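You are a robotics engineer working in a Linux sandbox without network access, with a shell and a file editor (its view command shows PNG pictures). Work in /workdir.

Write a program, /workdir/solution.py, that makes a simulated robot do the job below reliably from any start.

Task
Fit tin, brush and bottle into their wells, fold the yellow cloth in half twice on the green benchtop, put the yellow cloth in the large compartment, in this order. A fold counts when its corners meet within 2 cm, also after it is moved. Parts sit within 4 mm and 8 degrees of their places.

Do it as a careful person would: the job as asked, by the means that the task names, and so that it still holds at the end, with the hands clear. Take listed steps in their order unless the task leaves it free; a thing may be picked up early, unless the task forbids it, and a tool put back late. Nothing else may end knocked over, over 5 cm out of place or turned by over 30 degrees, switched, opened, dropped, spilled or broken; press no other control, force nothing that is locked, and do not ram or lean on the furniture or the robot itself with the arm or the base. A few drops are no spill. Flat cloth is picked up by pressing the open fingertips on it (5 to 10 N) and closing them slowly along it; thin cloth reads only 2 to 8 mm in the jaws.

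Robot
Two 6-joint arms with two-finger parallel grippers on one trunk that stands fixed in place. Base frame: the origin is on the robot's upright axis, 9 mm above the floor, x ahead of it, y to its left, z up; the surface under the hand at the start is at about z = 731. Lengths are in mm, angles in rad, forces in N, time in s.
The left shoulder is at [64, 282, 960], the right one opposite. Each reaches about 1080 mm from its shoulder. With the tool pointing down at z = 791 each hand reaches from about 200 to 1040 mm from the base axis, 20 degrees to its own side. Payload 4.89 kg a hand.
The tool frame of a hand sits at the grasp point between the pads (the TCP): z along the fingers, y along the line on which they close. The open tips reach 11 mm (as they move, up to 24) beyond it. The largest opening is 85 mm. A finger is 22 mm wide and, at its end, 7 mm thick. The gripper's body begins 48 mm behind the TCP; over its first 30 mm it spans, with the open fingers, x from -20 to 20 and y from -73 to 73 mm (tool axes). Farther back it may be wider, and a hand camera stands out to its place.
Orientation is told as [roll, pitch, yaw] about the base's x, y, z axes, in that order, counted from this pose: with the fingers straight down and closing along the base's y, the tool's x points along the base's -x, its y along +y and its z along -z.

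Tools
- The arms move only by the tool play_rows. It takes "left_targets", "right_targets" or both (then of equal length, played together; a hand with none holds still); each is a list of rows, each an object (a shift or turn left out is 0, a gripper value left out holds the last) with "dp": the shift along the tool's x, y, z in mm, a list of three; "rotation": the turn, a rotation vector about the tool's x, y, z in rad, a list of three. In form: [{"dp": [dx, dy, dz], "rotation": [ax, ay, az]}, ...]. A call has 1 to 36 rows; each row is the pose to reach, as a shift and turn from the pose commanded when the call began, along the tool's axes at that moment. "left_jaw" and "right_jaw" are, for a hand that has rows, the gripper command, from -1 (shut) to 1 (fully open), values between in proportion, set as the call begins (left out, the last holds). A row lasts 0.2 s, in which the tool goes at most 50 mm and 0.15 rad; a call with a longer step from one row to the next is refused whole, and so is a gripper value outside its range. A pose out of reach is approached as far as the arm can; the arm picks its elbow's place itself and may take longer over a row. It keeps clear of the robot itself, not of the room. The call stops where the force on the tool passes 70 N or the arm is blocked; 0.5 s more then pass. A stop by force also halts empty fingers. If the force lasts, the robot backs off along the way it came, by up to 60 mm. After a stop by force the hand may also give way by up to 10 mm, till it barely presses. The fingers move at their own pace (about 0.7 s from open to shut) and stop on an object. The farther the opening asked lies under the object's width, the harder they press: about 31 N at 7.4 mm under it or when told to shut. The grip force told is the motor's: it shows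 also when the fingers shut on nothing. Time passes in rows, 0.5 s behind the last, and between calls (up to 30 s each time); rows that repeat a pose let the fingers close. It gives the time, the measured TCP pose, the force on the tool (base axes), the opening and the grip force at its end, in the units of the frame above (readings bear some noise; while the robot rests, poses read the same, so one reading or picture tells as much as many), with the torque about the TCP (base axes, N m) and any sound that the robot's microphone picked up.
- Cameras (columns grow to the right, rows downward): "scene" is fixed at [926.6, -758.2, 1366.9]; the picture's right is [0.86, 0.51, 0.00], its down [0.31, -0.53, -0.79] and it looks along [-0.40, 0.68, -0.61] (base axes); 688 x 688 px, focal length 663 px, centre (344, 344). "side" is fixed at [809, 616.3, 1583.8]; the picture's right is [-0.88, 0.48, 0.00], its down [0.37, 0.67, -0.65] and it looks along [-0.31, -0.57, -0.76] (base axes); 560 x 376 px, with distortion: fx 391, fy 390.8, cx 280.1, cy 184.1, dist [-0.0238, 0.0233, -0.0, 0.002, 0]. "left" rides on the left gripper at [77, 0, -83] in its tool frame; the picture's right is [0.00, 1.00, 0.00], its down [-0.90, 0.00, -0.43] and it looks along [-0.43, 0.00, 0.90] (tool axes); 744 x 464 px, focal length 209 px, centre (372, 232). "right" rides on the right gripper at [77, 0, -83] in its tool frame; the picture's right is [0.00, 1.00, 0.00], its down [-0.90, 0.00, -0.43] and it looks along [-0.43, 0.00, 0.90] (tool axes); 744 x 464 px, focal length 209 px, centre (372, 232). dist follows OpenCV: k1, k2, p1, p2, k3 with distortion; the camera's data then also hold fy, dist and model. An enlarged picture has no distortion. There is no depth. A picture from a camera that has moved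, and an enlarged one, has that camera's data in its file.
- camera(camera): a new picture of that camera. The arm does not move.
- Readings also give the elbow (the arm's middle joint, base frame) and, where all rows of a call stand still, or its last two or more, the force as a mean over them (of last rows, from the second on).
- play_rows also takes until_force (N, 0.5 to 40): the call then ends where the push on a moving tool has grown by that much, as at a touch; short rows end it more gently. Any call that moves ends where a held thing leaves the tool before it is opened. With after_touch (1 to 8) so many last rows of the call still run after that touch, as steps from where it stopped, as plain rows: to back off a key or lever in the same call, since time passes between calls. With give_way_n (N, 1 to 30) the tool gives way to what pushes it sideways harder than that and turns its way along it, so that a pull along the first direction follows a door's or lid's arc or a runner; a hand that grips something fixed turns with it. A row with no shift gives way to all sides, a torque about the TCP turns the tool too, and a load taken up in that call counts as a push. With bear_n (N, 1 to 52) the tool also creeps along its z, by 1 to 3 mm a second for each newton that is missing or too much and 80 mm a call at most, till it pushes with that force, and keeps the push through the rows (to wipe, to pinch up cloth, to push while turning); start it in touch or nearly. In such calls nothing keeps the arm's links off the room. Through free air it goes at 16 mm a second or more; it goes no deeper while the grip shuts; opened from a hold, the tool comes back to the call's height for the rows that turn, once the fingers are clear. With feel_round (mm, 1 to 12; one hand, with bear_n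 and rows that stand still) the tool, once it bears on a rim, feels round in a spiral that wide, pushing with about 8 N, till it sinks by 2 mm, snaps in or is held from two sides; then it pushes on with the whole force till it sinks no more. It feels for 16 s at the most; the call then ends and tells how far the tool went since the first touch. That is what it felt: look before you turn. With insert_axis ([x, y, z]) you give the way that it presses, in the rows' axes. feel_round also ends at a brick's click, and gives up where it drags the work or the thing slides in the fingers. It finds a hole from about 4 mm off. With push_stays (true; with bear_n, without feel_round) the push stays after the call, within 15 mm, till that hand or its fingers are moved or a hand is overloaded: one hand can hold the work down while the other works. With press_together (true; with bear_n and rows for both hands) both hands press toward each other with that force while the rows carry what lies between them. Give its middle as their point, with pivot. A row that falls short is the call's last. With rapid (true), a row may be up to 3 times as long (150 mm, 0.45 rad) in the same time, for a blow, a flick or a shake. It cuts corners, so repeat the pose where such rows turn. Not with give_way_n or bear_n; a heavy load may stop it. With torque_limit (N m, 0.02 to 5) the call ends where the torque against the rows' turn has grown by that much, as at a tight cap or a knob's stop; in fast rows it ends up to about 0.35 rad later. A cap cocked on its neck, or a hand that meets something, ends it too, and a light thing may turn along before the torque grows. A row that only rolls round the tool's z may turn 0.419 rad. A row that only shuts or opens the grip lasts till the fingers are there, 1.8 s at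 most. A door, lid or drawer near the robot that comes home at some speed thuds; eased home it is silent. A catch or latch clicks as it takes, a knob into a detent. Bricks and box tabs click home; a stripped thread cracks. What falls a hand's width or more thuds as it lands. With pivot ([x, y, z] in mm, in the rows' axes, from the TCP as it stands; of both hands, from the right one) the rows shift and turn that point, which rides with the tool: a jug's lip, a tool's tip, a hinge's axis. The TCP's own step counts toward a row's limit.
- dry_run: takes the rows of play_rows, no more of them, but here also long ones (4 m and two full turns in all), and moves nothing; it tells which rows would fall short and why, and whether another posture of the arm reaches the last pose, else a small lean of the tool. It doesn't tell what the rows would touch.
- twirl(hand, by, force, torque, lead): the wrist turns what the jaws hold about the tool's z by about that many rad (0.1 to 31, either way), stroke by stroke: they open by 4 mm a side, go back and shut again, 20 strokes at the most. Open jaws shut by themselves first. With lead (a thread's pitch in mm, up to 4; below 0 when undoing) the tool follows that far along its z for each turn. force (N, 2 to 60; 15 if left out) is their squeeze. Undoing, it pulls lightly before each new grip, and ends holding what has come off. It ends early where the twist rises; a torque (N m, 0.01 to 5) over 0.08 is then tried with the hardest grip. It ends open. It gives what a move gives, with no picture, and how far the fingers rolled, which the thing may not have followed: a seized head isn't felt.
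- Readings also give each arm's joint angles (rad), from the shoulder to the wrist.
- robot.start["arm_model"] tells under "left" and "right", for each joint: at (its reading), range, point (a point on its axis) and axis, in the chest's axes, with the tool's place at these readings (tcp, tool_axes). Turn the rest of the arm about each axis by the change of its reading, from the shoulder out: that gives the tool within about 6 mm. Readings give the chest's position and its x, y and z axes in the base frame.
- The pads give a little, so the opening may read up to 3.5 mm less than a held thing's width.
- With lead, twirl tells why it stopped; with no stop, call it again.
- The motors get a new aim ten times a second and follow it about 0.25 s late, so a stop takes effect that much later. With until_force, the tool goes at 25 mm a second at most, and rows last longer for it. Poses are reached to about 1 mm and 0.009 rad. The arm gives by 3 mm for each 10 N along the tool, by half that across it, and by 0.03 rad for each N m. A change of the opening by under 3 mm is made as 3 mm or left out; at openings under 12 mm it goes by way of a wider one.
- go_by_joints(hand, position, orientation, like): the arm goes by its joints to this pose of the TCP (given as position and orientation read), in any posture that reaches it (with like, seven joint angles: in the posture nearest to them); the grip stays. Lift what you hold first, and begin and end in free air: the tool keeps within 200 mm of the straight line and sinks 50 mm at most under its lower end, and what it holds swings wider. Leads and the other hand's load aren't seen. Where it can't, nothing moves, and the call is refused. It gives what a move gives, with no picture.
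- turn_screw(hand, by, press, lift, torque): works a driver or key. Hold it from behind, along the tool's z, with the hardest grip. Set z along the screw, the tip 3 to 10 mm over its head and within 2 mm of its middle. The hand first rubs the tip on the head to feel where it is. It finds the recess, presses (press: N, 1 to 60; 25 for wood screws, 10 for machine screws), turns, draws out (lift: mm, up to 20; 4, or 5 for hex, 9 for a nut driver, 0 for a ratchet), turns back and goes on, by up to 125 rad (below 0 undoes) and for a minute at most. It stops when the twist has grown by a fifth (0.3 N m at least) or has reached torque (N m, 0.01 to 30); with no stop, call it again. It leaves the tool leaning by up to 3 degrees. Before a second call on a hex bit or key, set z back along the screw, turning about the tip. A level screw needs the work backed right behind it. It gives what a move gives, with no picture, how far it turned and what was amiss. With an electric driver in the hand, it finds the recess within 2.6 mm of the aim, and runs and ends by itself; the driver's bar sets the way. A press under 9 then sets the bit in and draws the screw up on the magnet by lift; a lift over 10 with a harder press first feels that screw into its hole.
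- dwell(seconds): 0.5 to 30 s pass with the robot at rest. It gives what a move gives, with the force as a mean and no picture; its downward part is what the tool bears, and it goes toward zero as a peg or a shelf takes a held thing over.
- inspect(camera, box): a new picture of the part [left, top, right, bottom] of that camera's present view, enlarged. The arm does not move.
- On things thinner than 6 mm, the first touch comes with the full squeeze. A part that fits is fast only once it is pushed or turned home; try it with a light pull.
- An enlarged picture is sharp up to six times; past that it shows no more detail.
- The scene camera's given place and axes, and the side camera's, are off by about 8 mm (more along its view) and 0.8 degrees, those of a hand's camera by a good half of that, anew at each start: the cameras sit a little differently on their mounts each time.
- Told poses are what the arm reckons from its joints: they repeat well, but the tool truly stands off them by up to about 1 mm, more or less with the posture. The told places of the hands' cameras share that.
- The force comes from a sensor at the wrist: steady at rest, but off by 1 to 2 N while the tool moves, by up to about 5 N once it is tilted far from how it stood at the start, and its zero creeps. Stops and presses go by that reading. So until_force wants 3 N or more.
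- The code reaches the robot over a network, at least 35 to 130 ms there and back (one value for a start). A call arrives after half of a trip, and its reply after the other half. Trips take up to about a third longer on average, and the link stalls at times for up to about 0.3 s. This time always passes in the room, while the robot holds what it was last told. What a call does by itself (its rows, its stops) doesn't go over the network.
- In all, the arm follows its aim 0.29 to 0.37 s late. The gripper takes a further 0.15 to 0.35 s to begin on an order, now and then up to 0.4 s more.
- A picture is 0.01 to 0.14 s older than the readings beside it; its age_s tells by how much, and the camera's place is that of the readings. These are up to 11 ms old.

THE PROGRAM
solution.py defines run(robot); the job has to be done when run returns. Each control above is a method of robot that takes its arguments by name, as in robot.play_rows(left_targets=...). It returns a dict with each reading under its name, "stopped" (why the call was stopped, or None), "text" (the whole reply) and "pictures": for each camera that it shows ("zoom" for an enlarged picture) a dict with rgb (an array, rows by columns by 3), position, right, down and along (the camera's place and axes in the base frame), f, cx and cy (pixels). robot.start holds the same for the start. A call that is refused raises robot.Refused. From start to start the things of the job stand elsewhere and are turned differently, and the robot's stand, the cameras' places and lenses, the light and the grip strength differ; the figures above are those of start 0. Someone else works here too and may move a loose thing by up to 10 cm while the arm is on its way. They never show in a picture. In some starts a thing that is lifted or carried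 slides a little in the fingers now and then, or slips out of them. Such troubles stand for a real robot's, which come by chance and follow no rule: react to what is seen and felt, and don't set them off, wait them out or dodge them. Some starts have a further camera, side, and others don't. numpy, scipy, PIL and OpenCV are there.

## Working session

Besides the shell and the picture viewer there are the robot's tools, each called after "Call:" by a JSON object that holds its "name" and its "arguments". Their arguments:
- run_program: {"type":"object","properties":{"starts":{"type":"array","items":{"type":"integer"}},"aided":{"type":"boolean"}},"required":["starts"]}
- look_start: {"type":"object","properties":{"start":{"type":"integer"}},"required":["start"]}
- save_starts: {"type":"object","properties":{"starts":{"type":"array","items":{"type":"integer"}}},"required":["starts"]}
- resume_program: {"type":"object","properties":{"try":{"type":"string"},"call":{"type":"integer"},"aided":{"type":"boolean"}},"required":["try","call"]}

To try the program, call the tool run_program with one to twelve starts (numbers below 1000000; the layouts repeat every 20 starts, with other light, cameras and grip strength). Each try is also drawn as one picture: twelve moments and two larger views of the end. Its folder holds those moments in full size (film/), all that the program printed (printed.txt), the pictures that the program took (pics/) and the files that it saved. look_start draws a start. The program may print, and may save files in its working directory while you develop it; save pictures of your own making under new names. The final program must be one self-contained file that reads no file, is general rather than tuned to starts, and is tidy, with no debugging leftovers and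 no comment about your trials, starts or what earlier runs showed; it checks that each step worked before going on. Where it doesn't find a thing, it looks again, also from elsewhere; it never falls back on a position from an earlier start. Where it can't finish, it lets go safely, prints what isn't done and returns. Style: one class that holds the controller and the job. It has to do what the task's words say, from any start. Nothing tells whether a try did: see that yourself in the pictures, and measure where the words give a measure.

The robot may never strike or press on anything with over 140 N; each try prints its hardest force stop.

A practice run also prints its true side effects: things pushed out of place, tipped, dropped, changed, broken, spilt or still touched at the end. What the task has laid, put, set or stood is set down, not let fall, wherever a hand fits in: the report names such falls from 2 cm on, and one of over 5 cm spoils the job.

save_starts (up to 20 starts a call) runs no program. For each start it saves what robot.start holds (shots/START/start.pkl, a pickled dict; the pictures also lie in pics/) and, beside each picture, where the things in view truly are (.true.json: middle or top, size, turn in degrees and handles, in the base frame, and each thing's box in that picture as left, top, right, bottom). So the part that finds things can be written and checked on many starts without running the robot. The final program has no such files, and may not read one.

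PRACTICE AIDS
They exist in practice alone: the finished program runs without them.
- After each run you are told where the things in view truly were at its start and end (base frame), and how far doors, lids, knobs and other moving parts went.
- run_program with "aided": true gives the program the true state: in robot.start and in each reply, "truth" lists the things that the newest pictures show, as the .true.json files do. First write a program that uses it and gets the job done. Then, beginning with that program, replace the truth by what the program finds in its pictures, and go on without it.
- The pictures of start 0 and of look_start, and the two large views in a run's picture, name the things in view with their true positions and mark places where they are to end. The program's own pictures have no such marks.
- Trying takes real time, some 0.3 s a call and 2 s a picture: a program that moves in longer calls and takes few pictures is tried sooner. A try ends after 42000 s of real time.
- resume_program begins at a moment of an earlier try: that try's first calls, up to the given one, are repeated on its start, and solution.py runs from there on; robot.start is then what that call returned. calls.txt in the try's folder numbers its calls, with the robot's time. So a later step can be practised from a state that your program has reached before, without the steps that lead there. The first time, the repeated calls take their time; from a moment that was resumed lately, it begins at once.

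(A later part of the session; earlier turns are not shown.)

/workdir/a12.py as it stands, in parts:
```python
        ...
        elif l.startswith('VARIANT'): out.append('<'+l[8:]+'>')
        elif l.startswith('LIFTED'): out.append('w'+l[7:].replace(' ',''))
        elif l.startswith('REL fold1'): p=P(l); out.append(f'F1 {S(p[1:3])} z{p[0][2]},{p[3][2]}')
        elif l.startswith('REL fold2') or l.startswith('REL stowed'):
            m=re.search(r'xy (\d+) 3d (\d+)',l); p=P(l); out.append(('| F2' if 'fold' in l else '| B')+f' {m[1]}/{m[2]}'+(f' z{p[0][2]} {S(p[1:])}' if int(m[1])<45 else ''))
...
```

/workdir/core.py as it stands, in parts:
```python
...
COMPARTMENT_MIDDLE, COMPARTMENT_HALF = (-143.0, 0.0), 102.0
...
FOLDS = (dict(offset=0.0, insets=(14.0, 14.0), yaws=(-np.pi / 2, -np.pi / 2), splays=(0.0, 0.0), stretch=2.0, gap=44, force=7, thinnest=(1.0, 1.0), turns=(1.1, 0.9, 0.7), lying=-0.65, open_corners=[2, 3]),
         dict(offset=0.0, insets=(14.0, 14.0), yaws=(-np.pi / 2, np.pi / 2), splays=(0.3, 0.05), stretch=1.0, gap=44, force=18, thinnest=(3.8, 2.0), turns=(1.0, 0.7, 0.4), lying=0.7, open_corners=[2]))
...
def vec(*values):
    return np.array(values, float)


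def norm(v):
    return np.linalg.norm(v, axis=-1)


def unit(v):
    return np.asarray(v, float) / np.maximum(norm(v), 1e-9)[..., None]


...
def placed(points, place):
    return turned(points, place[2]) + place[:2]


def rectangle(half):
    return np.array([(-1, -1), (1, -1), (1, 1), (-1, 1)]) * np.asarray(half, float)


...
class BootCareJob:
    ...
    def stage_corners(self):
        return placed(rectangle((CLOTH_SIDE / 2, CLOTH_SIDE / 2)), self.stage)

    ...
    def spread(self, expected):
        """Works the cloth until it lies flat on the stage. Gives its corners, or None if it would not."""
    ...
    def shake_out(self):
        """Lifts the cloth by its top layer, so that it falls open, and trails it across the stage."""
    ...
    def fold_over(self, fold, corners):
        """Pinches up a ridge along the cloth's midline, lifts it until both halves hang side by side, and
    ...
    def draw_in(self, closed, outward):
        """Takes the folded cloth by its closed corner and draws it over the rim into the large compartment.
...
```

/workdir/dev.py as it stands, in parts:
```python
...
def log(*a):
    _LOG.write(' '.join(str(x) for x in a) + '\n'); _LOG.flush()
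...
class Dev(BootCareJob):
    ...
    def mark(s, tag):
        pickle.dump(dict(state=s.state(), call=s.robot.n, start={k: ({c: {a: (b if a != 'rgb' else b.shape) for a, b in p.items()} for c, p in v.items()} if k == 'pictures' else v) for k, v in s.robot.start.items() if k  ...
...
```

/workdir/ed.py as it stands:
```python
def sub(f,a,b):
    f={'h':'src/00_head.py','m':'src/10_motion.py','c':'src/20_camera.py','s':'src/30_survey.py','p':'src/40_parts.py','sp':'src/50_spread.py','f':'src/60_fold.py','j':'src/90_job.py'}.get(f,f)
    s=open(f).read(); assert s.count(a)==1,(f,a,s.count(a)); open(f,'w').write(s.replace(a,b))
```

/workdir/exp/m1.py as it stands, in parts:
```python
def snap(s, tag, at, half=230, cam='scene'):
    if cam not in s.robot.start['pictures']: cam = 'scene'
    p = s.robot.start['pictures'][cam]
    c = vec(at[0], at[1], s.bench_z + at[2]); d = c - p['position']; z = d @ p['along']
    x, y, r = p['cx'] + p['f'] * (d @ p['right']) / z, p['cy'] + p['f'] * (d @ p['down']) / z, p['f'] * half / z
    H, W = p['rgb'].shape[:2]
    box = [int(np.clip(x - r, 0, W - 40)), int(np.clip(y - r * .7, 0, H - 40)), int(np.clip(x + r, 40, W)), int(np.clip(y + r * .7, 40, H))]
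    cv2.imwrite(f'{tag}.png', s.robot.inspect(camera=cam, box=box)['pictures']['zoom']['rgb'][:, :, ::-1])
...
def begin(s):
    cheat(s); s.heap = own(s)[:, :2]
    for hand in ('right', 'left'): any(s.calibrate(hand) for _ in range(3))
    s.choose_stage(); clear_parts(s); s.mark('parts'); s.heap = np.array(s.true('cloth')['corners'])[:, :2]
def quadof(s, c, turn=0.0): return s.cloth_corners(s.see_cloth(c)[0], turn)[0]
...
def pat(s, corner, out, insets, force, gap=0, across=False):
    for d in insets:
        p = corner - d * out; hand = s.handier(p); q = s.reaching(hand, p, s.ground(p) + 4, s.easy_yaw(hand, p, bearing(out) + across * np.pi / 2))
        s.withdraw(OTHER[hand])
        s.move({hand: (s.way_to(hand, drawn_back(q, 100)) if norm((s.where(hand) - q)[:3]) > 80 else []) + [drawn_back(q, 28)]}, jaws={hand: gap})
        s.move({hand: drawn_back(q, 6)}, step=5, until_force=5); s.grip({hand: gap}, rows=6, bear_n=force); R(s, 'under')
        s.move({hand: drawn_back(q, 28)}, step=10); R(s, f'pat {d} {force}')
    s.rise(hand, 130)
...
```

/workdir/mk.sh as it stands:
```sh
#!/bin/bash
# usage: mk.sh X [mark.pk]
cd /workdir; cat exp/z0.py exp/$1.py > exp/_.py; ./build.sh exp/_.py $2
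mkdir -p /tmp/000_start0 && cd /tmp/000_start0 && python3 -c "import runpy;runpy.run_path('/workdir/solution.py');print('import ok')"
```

```bash
cd /workdir && cat exp/m0.py - > exp/m1.py <<'E'
def cyc(s, c, n, cycle):
    if c is None or not s.fold_over(FOLDS[0], c): return
    c = quadof(s, c, -0.65)
    force, inset, tilt = ((18, 14, 0.3), (18, 13, 0.12), (12, 14, 0.3))[n % 3]; log('VARIANT', force, tilt)
    if not s.fold_over(dict(FOLDS[1], insets=(inset, 14), splays=(tilt, 0.05), thinnest=(3.3, 2.0), force=force), c): return
    c = quadof(s, placed(rectangle((80, 80)) + (0, -60), s.stage), 0.7)
    if abs(norm(c - np.roll(c, 1, 0)) - 160).max() > 25: return
    s.pat(c, 2); c = quadof(s, c, 0.7); snap(s, f'twice{cycle}', vec(*c.mean(0), 0), 140); s.corners = c; s.mark(f'twice{cycle}')
    hold = s.draw_in(c[0], unit(c[0] - c[2])); c = quadof(s, placed(rectangle((80, 80)) + COMPARTMENT_MIDDLE, s.box), 1.5)
    s.pat(c, 2); c = quadof(s, c, 1.5); snap(s, f'boxed{cycle}', vec(*c.mean(0), 0), 140)
@guarded
def run(s):
    begin(s); expected = s.heap; t0 = time.time()
    for cycle in range(6):
        cyc(s, s.spread(expected), START + cycle, cycle)
        if time.time() - t0 > 1800: break
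        s.shake_out(); expected = s.stage_corners()
E
./mk.sh m1; python3 - <<'E'
from ed import sub
sub('a12.py',"""r'plan \\[0\\.\\s+(1.45|0.3)\\s+0.7'""","""r'plan \\[0\\.\\s+(1.1|1.)\\s+0.7'""")
sub('a12.py',"""l.startswith('REL fold2') or l.startswith('REL stowed'):""","""l.startswith('REL fold2') or l.startswith('REL stowed') or l.startswith('REL patted') and 'xy' in l:
            if 'patted' in l:
                k=max(i for i,x in enumerate(out) if x.startswith('|')); old=out.pop(k); l=l.replace('patted','fold' if 'F2' in old else '')""")
sub('a12.py',"""        elif l.startswith('LIFTED')""","""        elif l.startswith('WIDTHS') and any(x.startswith('F1') for x in out) and not any(x.startswith('|') for x in out): out.append(l[7:].replace(' ',''))
        elif l.startswith('LIFTED')""")
E
```

```text
import ok
```

Call:
{"name": "run_program", "arguments": {"starts": [0,1,2,3,4,5,6,7,8,9,10,13], "aided": true}}

```text
start 0: the program ran to its end; ended at 847 s after 341 calls; force stops 0; side effects: none; picture: runs/079_start0/film.png
truly, at the start (base frame, mm): red balm tin middle [557.0, 405.0, 743.0], turned 30.0 degrees; boot brush middle [581.0, 296.0, 745.0], turned 75.0 degrees; small oil bottle middle [532.0, 163.0, 764.0], turned -27.0 degrees; yellow cloth middle [764.0, 230.0, 752.0], its own corners [[713.0, 371.0, 736.0], [737.0, 219.0, 731.0], [889.0, 146.0, 731.0], [675.0, 188.0, 731.0]], 28% lying open; green benchtop top [816.0, -4.0, 731.0], turned -86.0 degrees; large compartment top [644.0, -351.0, 735.0], turned -86.0 degrees; black care box middle [684.0, -348.0, 746.0], turned -86.0 degrees
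truly, at the end (base frame, mm): red balm tin middle [557.0, 405.0, 743.0], turned 30.0 degrees; boot brush middle [478.0, 544.0, 745.0], turned 34.0 degrees; small oil bottle middle [577.0, 550.0, 764.0], turned 18.0 degrees; yellow cloth middle [644.0, -350.0, 739.0], its own corners [[571.0, -278.0, 747.0], [576.0, -274.0, 748.0], [572.0, -272.0, 740.0], [566.0, -278.0, 740.0]], 25% lying open; green benchtop top [816.0, -4.0, 731.0], turned -86.0 degrees; large compartment top [644.0, -351.0, 735.0], turned -86.0 degrees; black care box middle [684.0, -348.0, 746.0], turned -86.0 degrees

start 1: the program ran to its end; ended at 859 s after 339 calls; force stops 0; side effects: none; picture: runs/079_start1/film.png
truly, at the start (base frame, mm): red balm tin middle [582.0, 324.0, 751.0], turned -137.0 degrees; boot brush middle [585.0, -10.0, 752.0], turned 22.0 degrees; small oil bottle middle [558.0, 186.0, 771.0], turned -73.0 degrees; yellow cloth middle [741.0, 256.0, 756.0], its own corners [[762.0, 378.0, 739.0], [712.0, 272.0, 739.0], [797.0, 130.0, 739.0], [654.0, 283.0, 739.0]], 29% lying open; green benchtop top [836.0, -50.0, 738.0], turned -84.0 degrees; large compartment top [674.0, -402.0, 742.0], turned -84.0 degrees; black care box middle [714.0, -398.0, 753.0], turned -84.0 degrees
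truly, at the end (base frame, mm): red balm tin middle [479.0, 487.0, 751.0], turned -109.0 degrees; boot brush middle [576.0, 495.0, 752.0], turned 23.0 degrees; small oil bottle middle [676.0, 506.0, 771.0], turned -42.0 degrees; yellow cloth middle [697.0, -87.0, 743.0], its own corners [[656.0, 16.0, 739.0], [727.0, 16.0, 750.0], [721.0, 17.0, 739.0], [627.0, -4.0, 746.0]], 31% lying open; green benchtop top [836.0, -50.0, 738.0], turned -84.0 degrees; large compartment top [674.0, -402.0, 742.0], turned -84.0 degrees; black care box middle [714.0, -398.0, 753.0], turned -84.0 degrees

start 2: the program ran to its end; ended at 890 s after 331 calls; force stops 0; side effects: none; picture: runs/079_start2/film.png
truly, at the start (base frame, mm): red balm tin middle [628.0, 229.0, 752.0], turned -89.0 degrees; boot brush middle [532.0, -122.0, 753.0], turned -160.0 degrees; small oil bottle middle [511.0, -32.0, 772.0], turned 55.0 degrees; yellow cloth middle [776.0, -64.0, 760.0], its own corners [[734.0, 43.0, 740.0], [759.0, -67.0, 740.0], [892.0, -172.0, 740.0], [702.0, -55.0, 742.0]], 27% lying open; green benchtop top [758.0, -275.0, 739.0], turned -103.0 degrees; large compartment top [494.0, -558.0, 743.0], turned -103.0 degrees; black care box middle [533.0, -567.0, 754.0], turned -103.0 degrees
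truly, at the end (base frame, mm): red balm tin middle [595.0, 348.0, 752.0], turned -84.0 degrees; boot brush middle [691.0, 325.0, 753.0], turned -175.0 degrees; small oil bottle middle [787.0, 302.0, 772.0], turned 88.0 degrees; yellow cloth middle [632.0, -121.0, 744.0], its own corners [[568.0, 20.0, 742.0], [775.0, -187.0, 741.0], [787.0, -117.0, 740.0], [575.0, 19.0, 751.0]], 47% lying open; green benchtop top [758.0, -275.0, 739.0], turned -103.0 degrees; large compartment top [494.0, -558.0, 743.0], turned -103.0 degrees; black care box middle [533.0, -567.0, 754.0], turned -103.0 degrees

start 3: the program ran to its end; ended at 1193 s after 440 calls; force stops 0; side effects: none; picture: runs/079_start3/film.png
truly, at the start (base frame, mm): red balm tin middle [546.0, 24.0, 762.0], turned 173.0 degrees; boot brush middle [417.0, 266.0, 764.0], turned 143.0 degrees; small oil bottle middle [392.0, 361.0, 783.0], turned -53.0 degrees; yellow cloth middle [626.0, 223.0, 769.0], its own corners [[606.0, 377.0, 754.0], [635.0, 222.0, 751.0], [730.0, 125.0, 751.0], [541.0, 222.0, 753.0]], 29% lying open; green benchtop top [684.0, -5.0, 750.0], turned -85.0 degrees; large compartment top [521.0, -357.0, 754.0], turned -85.0 degrees; black care box middle [561.0, -353.0, 765.0], turned -85.0 degrees
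truly, at the end (base frame, mm): red balm tin middle [336.0, 538.0, 762.0], turned -106.0 degrees; boot brush middle [434.0, 546.0, 764.0], turned -143.0 degrees; small oil bottle middle [532.0, 552.0, 783.0], turned -31.0 degrees; yellow cloth middle [692.0, -34.0, 754.0], its own corners [[842.0, -15.0, 755.0], [842.0, -14.0, 751.0], [604.0, 91.0, 751.0], [613.0, 85.0, 761.0]], 46% lying open; green benchtop top [684.0, -5.0, 750.0], turned -85.0 degrees; large compartment top [522.0, -357.0, 754.0], turned -85.0 degrees; black care box middle [561.0, -353.0, 765.0], turned -85.0 degrees

start 4: the program ran to its end; ended at 879 s after 330 calls; force stops 0; side effects: none; picture: runs/079_start4/film.png
truly, at the start (base frame, mm): red balm tin middle [556.0, 440.0, 747.0], turned -161.0 degrees; boot brush middle [556.0, 287.0, 749.0], turned -55.0 degrees; small oil bottle middle [489.0, 173.0, 768.0], turned 25.0 degrees; yellow cloth middle [721.0, 323.0, 760.0], its own corners [[708.0, 441.0, 735.0], [710.0, 316.0, 735.0], [813.0, 251.0, 739.0], [683.0, 329.0, 739.0]], 18% lying open; green benchtop top [815.0, 97.0, 735.0], turned -83.0 degrees; large compartment top [663.0, -260.0, 739.0], turned -83.0 degrees; black care box middle [703.0, -255.0, 750.0], turned -83.0 degrees
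truly, at the end (base frame, mm): red balm tin middle [450.0, 625.0, 747.0], turned -129.0 degrees; boot brush middle [547.0, 639.0, 749.0], turned 39.0 degrees; small oil bottle middle [647.0, 651.0, 768.0], turned 79.0 degrees; yellow cloth middle [669.0, 42.0, 739.0], its own corners [[819.0, 59.0, 746.0], [820.0, 56.0, 747.0], [585.0, 166.0, 742.0], [576.0, 160.0, 741.0]], 45% lying open; green benchtop top [815.0, 97.0, 735.0], turned -83.0 degrees; large compartment top [662.0, -265.0, 739.0], turned -83.0 degrees; black care box middle [702.0, -260.0, 750.0], turned -83.0 degrees

start 5: the program ran to its end; ended at 899 s after 364 calls; force stops 0; side effects: none; picture: runs/079_start5/film.png
truly, at the start (base frame, mm): red balm tin middle [408.0, 463.0, 745.0], turned -81.0 degrees; boot brush middle [518.0, 261.0, 746.0], turned 65.0 degrees; small oil bottle middle [447.0, 398.0, 765.0], turned -127.0 degrees; yellow cloth middle [660.0, 397.0, 750.0], its own corners [[655.0, 551.0, 733.0], [651.0, 394.0, 733.0], [760.0, 289.0, 733.0], [572.0, 398.0, 737.0]], 31% lying open; green benchtop top [769.0, 147.0, 732.0], turned -78.0 degrees; large compartment top [650.0, -222.0, 736.0], turned -78.0 degrees; black care box middle [689.0, -214.0, 747.0], turned -78.0 degrees
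truly, at the end (base frame, mm): red balm tin middle [358.0, 642.0, 745.0], turned -112.0 degrees; boot brush middle [454.0, 662.0, 746.0], turned 47.0 degrees; small oil bottle middle [552.0, 682.0, 765.0], turned -102.0 degrees; yellow cloth middle [647.0, -219.0, 742.0], its own corners [[568.0, -153.0, 737.0], [567.0, -149.0, 742.0], [565.0, -155.0, 748.0], [559.0, -165.0, 740.0]], 27% lying open; green benchtop top [769.0, 147.0, 732.0], turned -78.0 degrees; large compartment top [650.0, -222.0, 736.0], turned -78.0 degrees; black care box middle [689.0, -214.0, 747.0], turned -78.0 degrees

start 6: the program ran to its end; ended at 1133 s after 538 calls; force stops 0; side effects: none; picture: runs/079_start6/film.png
truly, at the start (base frame, mm): red balm tin middle [578.0, 584.0, 743.0], turned 2.0 degrees; boot brush middle [542.0, 415.0, 745.0], turned -42.0 degrees; small oil bottle middle [530.0, 292.0, 764.0], turned -160.0 degrees; yellow cloth middle [712.0, 398.0, 749.0], its own corners [[642.0, 492.0, 732.0], [693.0, 392.0, 732.0], [860.0, 345.0, 732.0], [628.0, 363.0, 732.0]], 30% lying open; green benchtop top [827.0, 205.0, 731.0], turned -77.0 degrees; large compartment top [712.0, -166.0, 735.0], turned -77.0 degrees; black care box middle [751.0, -157.0, 746.0], turned -77.0 degrees
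truly, at the end (base frame, mm): red balm tin middle [578.0, 584.0, 743.0], turned 2.0 degrees; boot brush middle [406.0, 693.0, 745.0], turned 56.0 degrees; small oil bottle middle [503.0, 715.0, 764.0], turned -112.0 degrees; yellow cloth middle [672.0, 210.0, 732.0], its own corners [[487.0, 335.0, 733.0], [787.0, 393.0, 736.0], [857.0, 93.0, 741.0], [553.0, 30.0, 737.0]], 98% lying open; green benchtop top [827.0, 205.0, 731.0], turned -77.0 degrees; large compartment top [712.0, -166.0, 735.0], turned -77.0 degrees

start 7: the program ran to its end; ended at 1553 s after 611 calls; force stops 0; side effects: none; picture: runs/079_start7/film.png
truly, at the start (base frame, mm): red balm tin middle [418.0, 394.0, 745.0], turned -27.0 degrees; boot brush middle [400.0, 174.0, 746.0], turned -174.0 degrees; small oil bottle middle [362.0, 95.0, 765.0], turned -62.0 degrees; yellow cloth middle [579.0, 266.0, 754.0], its own corners [[534.0, 379.0, 734.0], [537.0, 259.0, 733.0], [706.0, 198.0, 733.0], [491.0, 245.0, 734.0]], 28% lying open; green benchtop top [666.0, 54.0, 732.0], turned -81.0 degrees; large compartment top [526.0, -307.0, 736.0], turned -81.0 degrees; black care box middle [565.0, -301.0, 747.0], turned -81.0 degrees
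truly, at the end (base frame, mm): red balm tin middle [280.0, 571.0, 745.0], turned 19.0 degrees; boot brush middle [379.0, 585.0, 746.0], turned -129.0 degrees; small oil bottle middle [478.0, 600.0, 765.0], turned 10.0 degrees; yellow cloth middle [677.0, 25.0, 738.0], its own corners [[614.0, 116.0, 740.0], [700.0, 128.0, 733.0], [693.0, 121.0, 752.0], [617.0, 104.0, 756.0]], 30% lying open; green benchtop top [666.0, 54.0, 732.0], turned -81.0 degrees; large compartment top [526.0, -307.0, 736.0], turned -81.0 degrees; black care box middle [565.0, -301.0, 747.0], turned -81.0 degrees

start 8: the program ran to its end; ended at 777 s after 299 calls; force stops 0; side effects: none; picture: runs/079_start8/film.png
truly, at the start (base frame, mm): red balm tin middle [549.0, 269.0, 748.0], turned 10.0 degrees; boot brush middle [524.0, 158.0, 750.0], turned -5.0 degrees; small oil bottle middle [576.0, -37.0, 769.0], turned -52.0 degrees; yellow cloth middle [734.0, 53.0, 755.0], its own corners [[790.0, 193.0, 737.0], [728.0, 49.0, 737.0], [802.0, -89.0, 737.0], [638.0, 93.0, 737.0]], 32% lying open; green benchtop top [739.0, -168.0, 736.0], turned -102.0 degrees; large compartment top [479.0, -455.0, 740.0], turned -102.0 degrees; black care box middle [518.0, -463.0, 751.0], turned -102.0 degrees
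truly, at the end (base frame, mm): red balm tin middle [565.0, 453.0, 748.0], turned 29.0 degrees; boot brush middle [661.0, 432.0, 750.0], turned 12.0 degrees; small oil bottle middle [759.0, 410.0, 769.0], turned -12.0 degrees; yellow cloth middle [470.0, -459.0, 744.0], its own corners [[418.0, -366.0, 747.0], [428.0, -385.0, 744.0], [414.0, -372.0, 749.0], [410.0, -373.0, 741.0]], 26% lying open; green benchtop top [739.0, -168.0, 736.0], turned -102.0 degrees; large compartment top [479.0, -455.0, 740.0], turned -102.0 degrees; black care box middle [518.0, -463.0, 751.0], turned -102.0 degrees

start 9: the program ran to its end; ended at 943 s after 344 calls; force stops 0; side effects: none; picture: runs/079_start9/film.png
truly, at the start (base frame, mm): red balm tin middle [491.0, 303.0, 749.0], turned -18.0 degrees; boot brush middle [509.0, 181.0, 751.0], turned -135.0 degrees; small oil bottle middle [426.0, -58.0, 770.0], turned -17.0 degrees; yellow cloth middle [691.0, 160.0, 757.0], its own corners [[706.0, 282.0, 738.0], [652.0, 162.0, 743.0], [747.0, 19.0, 738.0], [602.0, 196.0, 738.0]], 30% lying open; green benchtop top [727.0, -160.0, 737.0], turned -96.0 degrees; large compartment top [501.0, -475.0, 741.0], turned -96.0 degrees; black care box middle [541.0, -478.0, 752.0], turned -96.0 degrees
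truly, at the end (base frame, mm): red balm tin middle [488.0, 437.0, 749.0], turned 0.0 degrees; boot brush middle [588.0, 427.0, 751.0], turned -166.0 degrees; small oil bottle middle [686.0, 417.0, 770.0], turned 38.0 degrees; yellow cloth middle [678.0, -110.0, 743.0], its own corners [[641.0, -9.0, 744.0], [641.0, -12.0, 752.0], [737.0, -21.0, 756.0], [715.0, -79.0, 738.0]], 31% lying open; green benchtop top [727.0, -160.0, 737.0], turned -96.0 degrees; large compartment top [501.0, -475.0, 741.0], turned -96.0 degrees

start 10: the program ran to its end; ended at 1118 s after 422 calls; force stops 0; side effects: none; picture: runs/079_start10/film.png
truly, at the start (base frame, mm): red balm tin middle [568.0, 313.0, 757.0], turned -148.0 degrees; boot brush middle [477.0, 149.0, 758.0], turned -110.0 degrees; small oil bottle middle [481.0, -32.0, 777.0], turned -100.0 degrees; yellow cloth middle [687.0, 252.0, 764.0], its own corners [[662.0, 369.0, 745.0], [666.0, 253.0, 745.0], [794.0, 147.0, 745.0], [589.0, 246.0, 745.0]], 29% lying open; green benchtop top [741.0, -72.0, 744.0], turned -92.0 degrees; large compartment top [536.0, -401.0, 748.0], turned -92.0 degrees; black care box middle [576.0, -402.0, 759.0], turned -92.0 degrees
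truly, at the end (base frame, mm): red balm tin middle [461.0, 508.0, 757.0], turned -86.0 degrees; boot brush middle [561.0, 504.0, 758.0], turned -156.0 degrees; small oil bottle middle [661.0, 501.0, 777.0], turned -44.0 degrees; yellow cloth middle [537.0, -398.0, 753.0], its own corners [[477.0, -311.0, 760.0], [497.0, -338.0, 767.0], [465.0, -320.0, 749.0], [473.0, -316.0, 756.0]], 26% lying open; green benchtop top [741.0, -72.0, 744.0], turned -92.0 degrees; large compartment top [536.0, -401.0, 748.0], turned -92.0 degrees; black care box middle [576.0, -402.0, 759.0], turned -92.0 degrees

start 13: the program ran to its end; ended at 902 s after 335 calls; force stops 0; side effects: none; picture: runs/079_start13/film.png
truly, at the start (base frame, mm): red balm tin middle [787.0, 209.0, 742.0], turned 52.0 degrees; boot brush middle [692.0, 174.0, 744.0], turned 65.0 degrees; small oil bottle middle [543.0, -6.0, 763.0], turned -143.0 degrees; yellow cloth middle [833.0, 38.0, 753.0], its own corners [[860.0, 160.0, 731.0], [820.0, 35.0, 731.0], [858.0, -128.0, 731.0], [802.0, 70.0, 739.0]], 23% lying open; green benchtop top [806.0, -258.0, 730.0], turned -104.0 degrees; large compartment top [535.0, -534.0, 734.0], turned -104.0 degrees; black care box middle [573.0, -544.0, 745.0], turned -104.0 degrees
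truly, at the end (base frame, mm): red balm tin middle [654.0, 369.0, 742.0], turned 66.0 degrees; boot brush middle [750.0, 345.0, 744.0], turned 6.0 degrees; small oil bottle middle [845.0, 320.0, 763.0], turned -114.0 degrees; yellow cloth middle [531.0, -534.0, 738.0], its own corners [[485.0, -438.0, 738.0], [488.0, -436.0, 739.0], [486.0, -438.0, 740.0], [475.0, -447.0, 735.0]], 25% lying open; green benchtop top [806.0, -258.0, 730.0], turned -104.0 degrees; large compartment top [535.0, -534.0, 734.0], turned -104.0 degrees; black care box middle [573.0, -544.0, 745.0], turned -104.0 degrees
```

```bash
cd /workdir && python3 a12.py 079
```

```text
0 S4 F1 -3,0,14 5,-9,5 z0,0 v111 <18 0.3> [4.3,3.6] w[4.3,3.6] v130 | F2 31/31 z0 26,10,2 26,10,3 26,18,6 v148 v160 | B 18/19 z4 10,-8,9 12,-14,9 9,-14,12 v172
0 S4 F1 3,-3,2 1,-7,13 z3,9 v268 <18 0.12> [2.9,3.6] [7.6] w[4.3,3.6] v294 | F2 11/13 z2 5,-4,2 4,-2,12 1,6,9 v312 v324 | B 10/13 z9 6,-6,9 4,-10,17 0,-5,16 v340
1 S4 F1 1,-4,2 0,-4,5 z1,3 v159 <18 0.12> [3.7,3.7] w[3.7,3.1] v178 | F2 12/12 z2 11,-1,2 12,-2,6 10,4,6 v196 v208 | B 18/18 z9 12,-7,8 14,-12,11 12,-14,12 v220
1 S4 F1 5,-5,3 0,-4,7 z1,5 v313 <12 0.3> [2.8,3.7] [10.5] w[9.9,3.7] | F2 101/102 v339
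10 (S16)
10 S5 F1 -2,5,14 -8,12,23 z1,9 v358 <12 0.3> [4.7,3.9] w[4.7,3.9] v377 | F2 25/27 z1 8,-6,9 11,-6,12 -10,-18,18 v395 v407 | B 36/40 z5 5,-7,12 10,-11,16 -14,-34,23 v421
13 S5 F1 2,10,6 -1,6,6 z2,6 v120 <18 0.12> [3.1,2.3] [2.7] [2.7] [3.5] w[3.5,2.3] | F2 54/54 v160
13 S5 F1 -1,-11,14 1,-4,2 z1,1 v268 <12 0.3> [7.0,3.5] w[4.3,3.1] v287 | F2 32/33 z1 26,14,3 29,14,5 27,19,6 v305 v318 | B 17/17 z5 12,-7,8 15,-9,9 12,-8,10 v334
2 S4 F1 -7,-2,13 -2,2,5 z1,1 v109 <12 0.3> [6.1,6.4] w[6.1,3.5] v128 | F2 29/29 z1 23,7,2 28,9,1 22,10,8 v144 v156 | B 22/22 z5 11,-9,8 18,-14,6 10,-17,12 v164
2 S6 F1 -4,10,13 41,8,1 z2,1 v300 <18 0.3> [2.9,3.5] [2.6] [2.6] [2.9] LOST
3 S7 F1 -1,5,11 3,2,1 z1,1 v166 <18 0.3> [6.0,2.8] w[3.6,2.8] v185 | F2 10/11 z1 9,3,7 11,-1,6 2,1,6 v203 v215 | B 14/15 z5 9,-4,12 12,-8,11 -2,-8,12 v229
3 S8 F1 0,-8,12 1,-1,5 z1,1 v409 <18 0.12> [2.8,3.6] [2.8] [2.8] [3.2] LOST
4 S6 F1 2,4,10 2,9,3 z0,0 v153 <18 0.12> [2.5,2.5] [8.8] w[2.8,2.5] | F2 189/189 v179
4 S5 F1 -14,8,8 2,2,12 z9,12 v299 <12 0.3> [3.2,4.5] [3.2] [2.8] [2.5] LOST
5 S5 F1 5,-2,7 12,-12,12 z2,1 v141 <12 0.3> [4.1,2.4] w[3.6,2.4] v161 | F2 35/35 z7 19,-9,1 8,-35,4 17,-9,13 v177 v190 | B 44/44 z10 13,-17,10 4,-44,8 9,-22,19 v202
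5 S4 F1 -2,3,8 4,1,12 z6,4 v302 <18 0.3> [4.8,3.1] w[4.3,3.1] v322 | F2 17/18 z2 12,-6,1 17,-5,5 11,-2,10 v338 v351 | B 17/18 z8 11,-10,5 15,-10,10 9,-7,16 v363
6 S4  None LOST
6 S7  None LOST
6 S11  None LOST
7 S9 F1 2,-11,22 3,-1,7 z1,6 v215 <18 0.12> [2.9,3.6] [6.8] w[4.0,3.6] v242 | F2 49/49 v258 v271 | B 19/21 z5 13,-13,7 12,-16,12 3,-12,11 v285
7 S15 F1 2,5,3 0,9,24 z1,10 v584 <12 0.3> [2.9,3.6] [10.4] w[10.4,3.6] | F2 86/89 v611
8 S4 F1 -4,-7,16 -2,0,5 z1,1 v119 <12 0.3> [4.8,4.3] w[2.9,4.3] | F2 95/95 v138
8 S4 F1 -9,-10,17 14,-18,1 z1,1 v231 <18 0.3> [7.7,4.1] w[4.8,4.1] v250 | F2 29/29 z1 26,14,3 11,1,4 22,19,7 v268 v280 | B 21/21 z5 9,-6,11 -8,-20,8 2,-4,13 v298
9 S6 F1 0,-4,11 -4,-4,14 z3,11 v157 <18 0.3> [4.5,3.9] w[2.8,3.9] v176 | F2 82/83 v194 v207 | B 90/91 v221
9 S5 F1 -1,8,2 1,10,14 z1,1 v318 <18 0.12> [2.5,3.9] [11.2] w[11.2,3.9] | F2 101/102 v344
```

```bash
cd /workdir && grep -n -B8 -A10 "^FOLDS" src_old_047/00_head.py | cut -c1-170; sed -n 1,60p src_old_047/60_fold.py | cut -c1-170; ls exp | tr '\n' ' '
```

```text
33-                  well=-12.0, well_half=(18.0, 41.0)),
34-    "bottle": dict(half=(10.0, 10.0), outline_z=65.0, height=66.0, width=30.0, tips=18.0,
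35-                   well=-81.0, well_half=(16.0, 16.0)),
36-}
37-HEAP_HEIGHT = 85.0
38-CLOTH_SIDE = 305.0
39-LAYING_LEAN = 0.7
40-PINCH_GAP, PINCH_DEPTH = 40.0, 31.0
41:FOLDS = (dict(carried=[2, 1], targets=[3, 0], inset=14.0, beyond=0.0, tilt=0.03, low=14.0, lowest=4.0),
42-         dict(carried=[1, 0], targets=[2, 3], inset=14.0, beyond=0.0, tilt=0.08, low=20.0, lowest=8.0))
43-
44-
45-def vec(*values):
46-    return np.array(values, float)
47-
48-
49-def norm(v):
50-    return np.linalg.norm(v, axis=-1)
51-

    # ------------------------------------------------------ folding the cloth

    def fold_paths(self, fold, hands, carried, targets, splays):
        """For each hand: the pinch at its corner, the arc to the target, and the stroke that unrolls the hem."""
        way = unit((targets - carried).sum(axis=0))
        across = turned(way, np.pi / 2)
        across *= np.sign(across @ (carried[1] - carried[0]))
        paths = {}
        for hand, corner, target, inward, splay in zip(hands, carried, targets, (across, -across), splays):
            start = corner + fold["inset"] * inward + PINCH_DEPTH * way
            end = target + fold["inset"] * inward + (fold["beyond"] - PINCH_DEPTH) * way
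            yaw = self.easy_yaw(hand, (start + end) / 2, bearing(inward), 2 * np.pi)
            apex = 0.42 * norm(end - start)
            arc = ((0.03, 25), (0.3, 0.85 * apex), (0.5, apex), (0.7, 0.75 * apex), (0.9, 35), (1, fold["low"]))
            stops = [(start + share * (end - start), height) for share, height in arc]
            stops.append((end + (PINCH_DEPTH + 5) * way, fold["lowest"]))
            paths[hand] = [self.reaching(hand, start - PINCH_GAP / 2 * way, 0, yaw, splay * inward + fold["tilt"] * way,
                                         across=across)]
            paths[hand] += [self.reaching(hand, xy, height, yaw, splay * inward) for xy, height in stops]
        return paths

    def plan_fold(self, fold, carried, targets):
        """Paths along which the two arms get past each other, with the hands as upright as can be."""
        for splay in (0.0, 0.3, 0.4, 0.5, 0.6)[int(norm(carried[0] - carried[1]) < 250):]:
            for share in (0.5, 0.0, 1.0):
                for hands in (HANDS, HANDS[::-1]):
                    paths = self.fold_paths(fold, hands, carried, targets, (splay * share, splay * (1 - share)))
                    approaches = self.approaches({hand: path[0] for hand, path in paths.items()})
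                    if self.can_move({hand: approaches[hand] + paths[hand] for hand in HANDS}):
                        self.dev_note("plan", (splay, share, hands))
                        return paths
        return None

    def fold_over(self, fold, corners):
        """Lays two corners of the cloth, one in each hand, on the other two and presses them down."""
        carried, targets = corners[fold["carried"]], corners[fold["targets"]]
        for hand in HANDS:
            self.withdraw(hand)
        paths = self.plan_fold(fold, carried, targets)
        if paths is None:
            return False
        way = unit((targets - carried).sum(axis=0))
        if len(self.pinch({hand: path[0] for hand, path in paths.items()}, PINCH_GAP, way)) < 2:
            self.release(HANDS)
            return False
        self.move({hand: path[1:-1] for hand, path in paths.items()}, step=15, rest=1)
        self.dev_note("down", 0)
        self.grip(dict.fromkeys(HANDS, 20))
        self.move({hand: path[-1] for hand, path in paths.items()}, step=5)
        self.grip(dict.fromkeys(HANDS, 20), rows=6, bear_n=6)
        self.dev_note("say", "pressed")
        self.move({hand: at_height(self.where(hand), self.bench_z + 130) for hand in HANDS}, step=15)
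        return True

    def stow(self, corners, gap=50, depth=39):
        """Takes the folded cloth by its spine and draws it over the rim into the large compartment."""
        spine, leftward = (corners[0] + corners[1]) / 2, unit(corners[2] + corners[3] - corners[0] - corners[1])
        yaw = self.easy_yaw("right", spine, bearing(leftward) + np.pi / 2)
        if not self.pinch({"right": self.reaching("right", spine + (depth - gap / 2) * leftward, 0, yaw, 0.12 * leftward)}, gap, leftward):
_.py b1.py b2.py base.py c1.py c2.py c3.py c4.py c5.py c6.py cl.py e1.py e2.py e3.py f2.py f3.py i1.py k1.py m0.py m1.py m2.py m3.py m4.py m5.py m6.py n0.py n1.py n2.py n3.py old_fold.txt p1.py p2.py q0.py q1.py r1.py s1.py s2.py v0.py z0.py z1.py z2.py 
```

```bash
cd /workdir && python3 a10.py 060 | cut -c1-230 | grep F2; cat src/30_survey.py | sed -n 1,200p | grep -n "def cloth_patches" -A22; grep -n "self.bench =" -B12 -A3 src/30_survey.py
```

```text
21 S6 F1:(-1,0;-8,10)[e-6 s8] w++ F2:32/33[e13 s9] | S4 F1:(4,-3;3,-3)[e-8 s3] w++ F2:31/31[e14 s15] | S5 F1:(-20,-2;-22,13)[e9 s6] | S4 F1:(-19,-1;-16,12)[e28 s7] | S8 F1:(1,3;-2,8)[e9 s7] | S5 F1:(15,-2;-1,-6)[e-3 s5] w+ F2:12/1
22 S7 F1:(5,2;1,1)[e-4 s2] F2:22/26[e-6 s17] p19/20[e-0 s15] p21/23[e-4 s14] p18/20[e-5 s14] | S10 F1:(11,-6;6,-7)[e-6 s9] w+ F2:26/26[e-3 s12] B:29/29[e14 s16] False | S4 F1:(7,-4;3,0)[e-4 s2] F2:16/24[e-6 s18] p14/22[e-7 s15] p1
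23 S4 F1:(2,-1;-1,1)[e-7 s2] F2:12/15[e-8 s8] B:9/14[e-2 s13] True
24 S14 F1:(-6,-1;5,3)[e-7 s1] F2:9/13[e-3 s8] B:6/6[e4 s10] True
26 S13 F1:(-25,3;-10,38)[e28 s18] | S14 F1:(13,-3;-1,-3)[e-6 s1] w++ F2:16/16[e-13 s6] B:20/20[e-5 s16] False | S6 F1:(-1,-39;-16,-4)[e-3 s14] p(0,-39;-15,-5)[e2 s11] | S6 F1:(-23,5;-16,9)[e26 s8] | S11 F1:(-7,-7;12,17)[e48 s10] |
27 S4 F1:(-2,-2;1,-1)[e-9 s4] w+ F2:14/14[e-3 s4] B:8/10[e-9 s2] True
28 S4 F1:(-4,-4;2,-5)[e-8 s0] w++ LOST[e-5 s2] w++ F2:20/20[e-7 s24] p18/18[e-8 s20] p16/16[e-12 s19] p16/16[e-13 s18] | S5 F1:(-18,-8;7,-7)[e-2 s2] w++ F2:197/198[e32 s5] | S7 F1:(-2,-2;0,-2)[e-5 s6] F2:11/13[e-11 s2] B:17/23 Fal
29 S7 F1:(1,5;3,3)[e-3 s1] F2:15/15[e-9 s3] B:11/14[e5 s11] True
30 S9 F1:(1,-1;0,-4)[e-5 s3] w+ F2:16/19[e-3 s7] B:22/25[e10 s15] False | S7 F1:(4,-4;3,4)[e-9 s18] p(2,-3;3,4)[e-8 s9] F2:25/27[e3 s6] | S6 F1:(-28,-13;3,2)[e1 s8] | S7 F1:(-5,-15;-2,-6)[e-8 s6] w++ F2:19/21[e0 s19] p21/22[e3 s17
31 S12 F1:(5,0;1,0)[e-2 s3] F2:18/20[e-5 s7] B:14/20[e7 s17] False | S4 F1:(10,-1;21,7)[e-1 s20] p(11,1;16,7)[e-0 s20] p(13,3;17,8)[e-1 s23] p(13,2;16,9)[e1 s22] | S4 F1:(0,1;2,-2)[e-5 s1] w+ F2:17/18[e16 s11] | S7 F1:(2,-3;7,5)[e
33 S14 F1:(6,0;0,5)[e11 s7] | S13 F1:(4,8;-5,8)[e-4 s8] w++ F2:10/10[e-10 s2] B:10/10[e-7 s13] True
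17-        self.map_bench([self.calibrated(view) for view in views])
18-        self.take_stock()
19-
20-    def bare_bench(self, views):
21-        plans = [self.plan_view(view, (750, 0), (550, 1000), self.bench_z, 4.0) for view in views]
22-        bare = np.any([self.tints(colours)["bench"] for colours, _ in plans], axis=0)
23-        return ndimage.binary_opening(bare, iterations=2), plans[0][1]
24-
25-    def map_bench(self, views):
26-        patches = self.blobs(*self.bare_bench(views), least=150000)
27-        if not patches:
28-            raise RuntimeError("the green benchtop was not found")
29:        self.bench = cv2.convexHull(patches[0])[:, 0]
30-
31-    def feel_bench(self, views):
32-        """Finds the bench's height by touching it in its widest bare area."""
```

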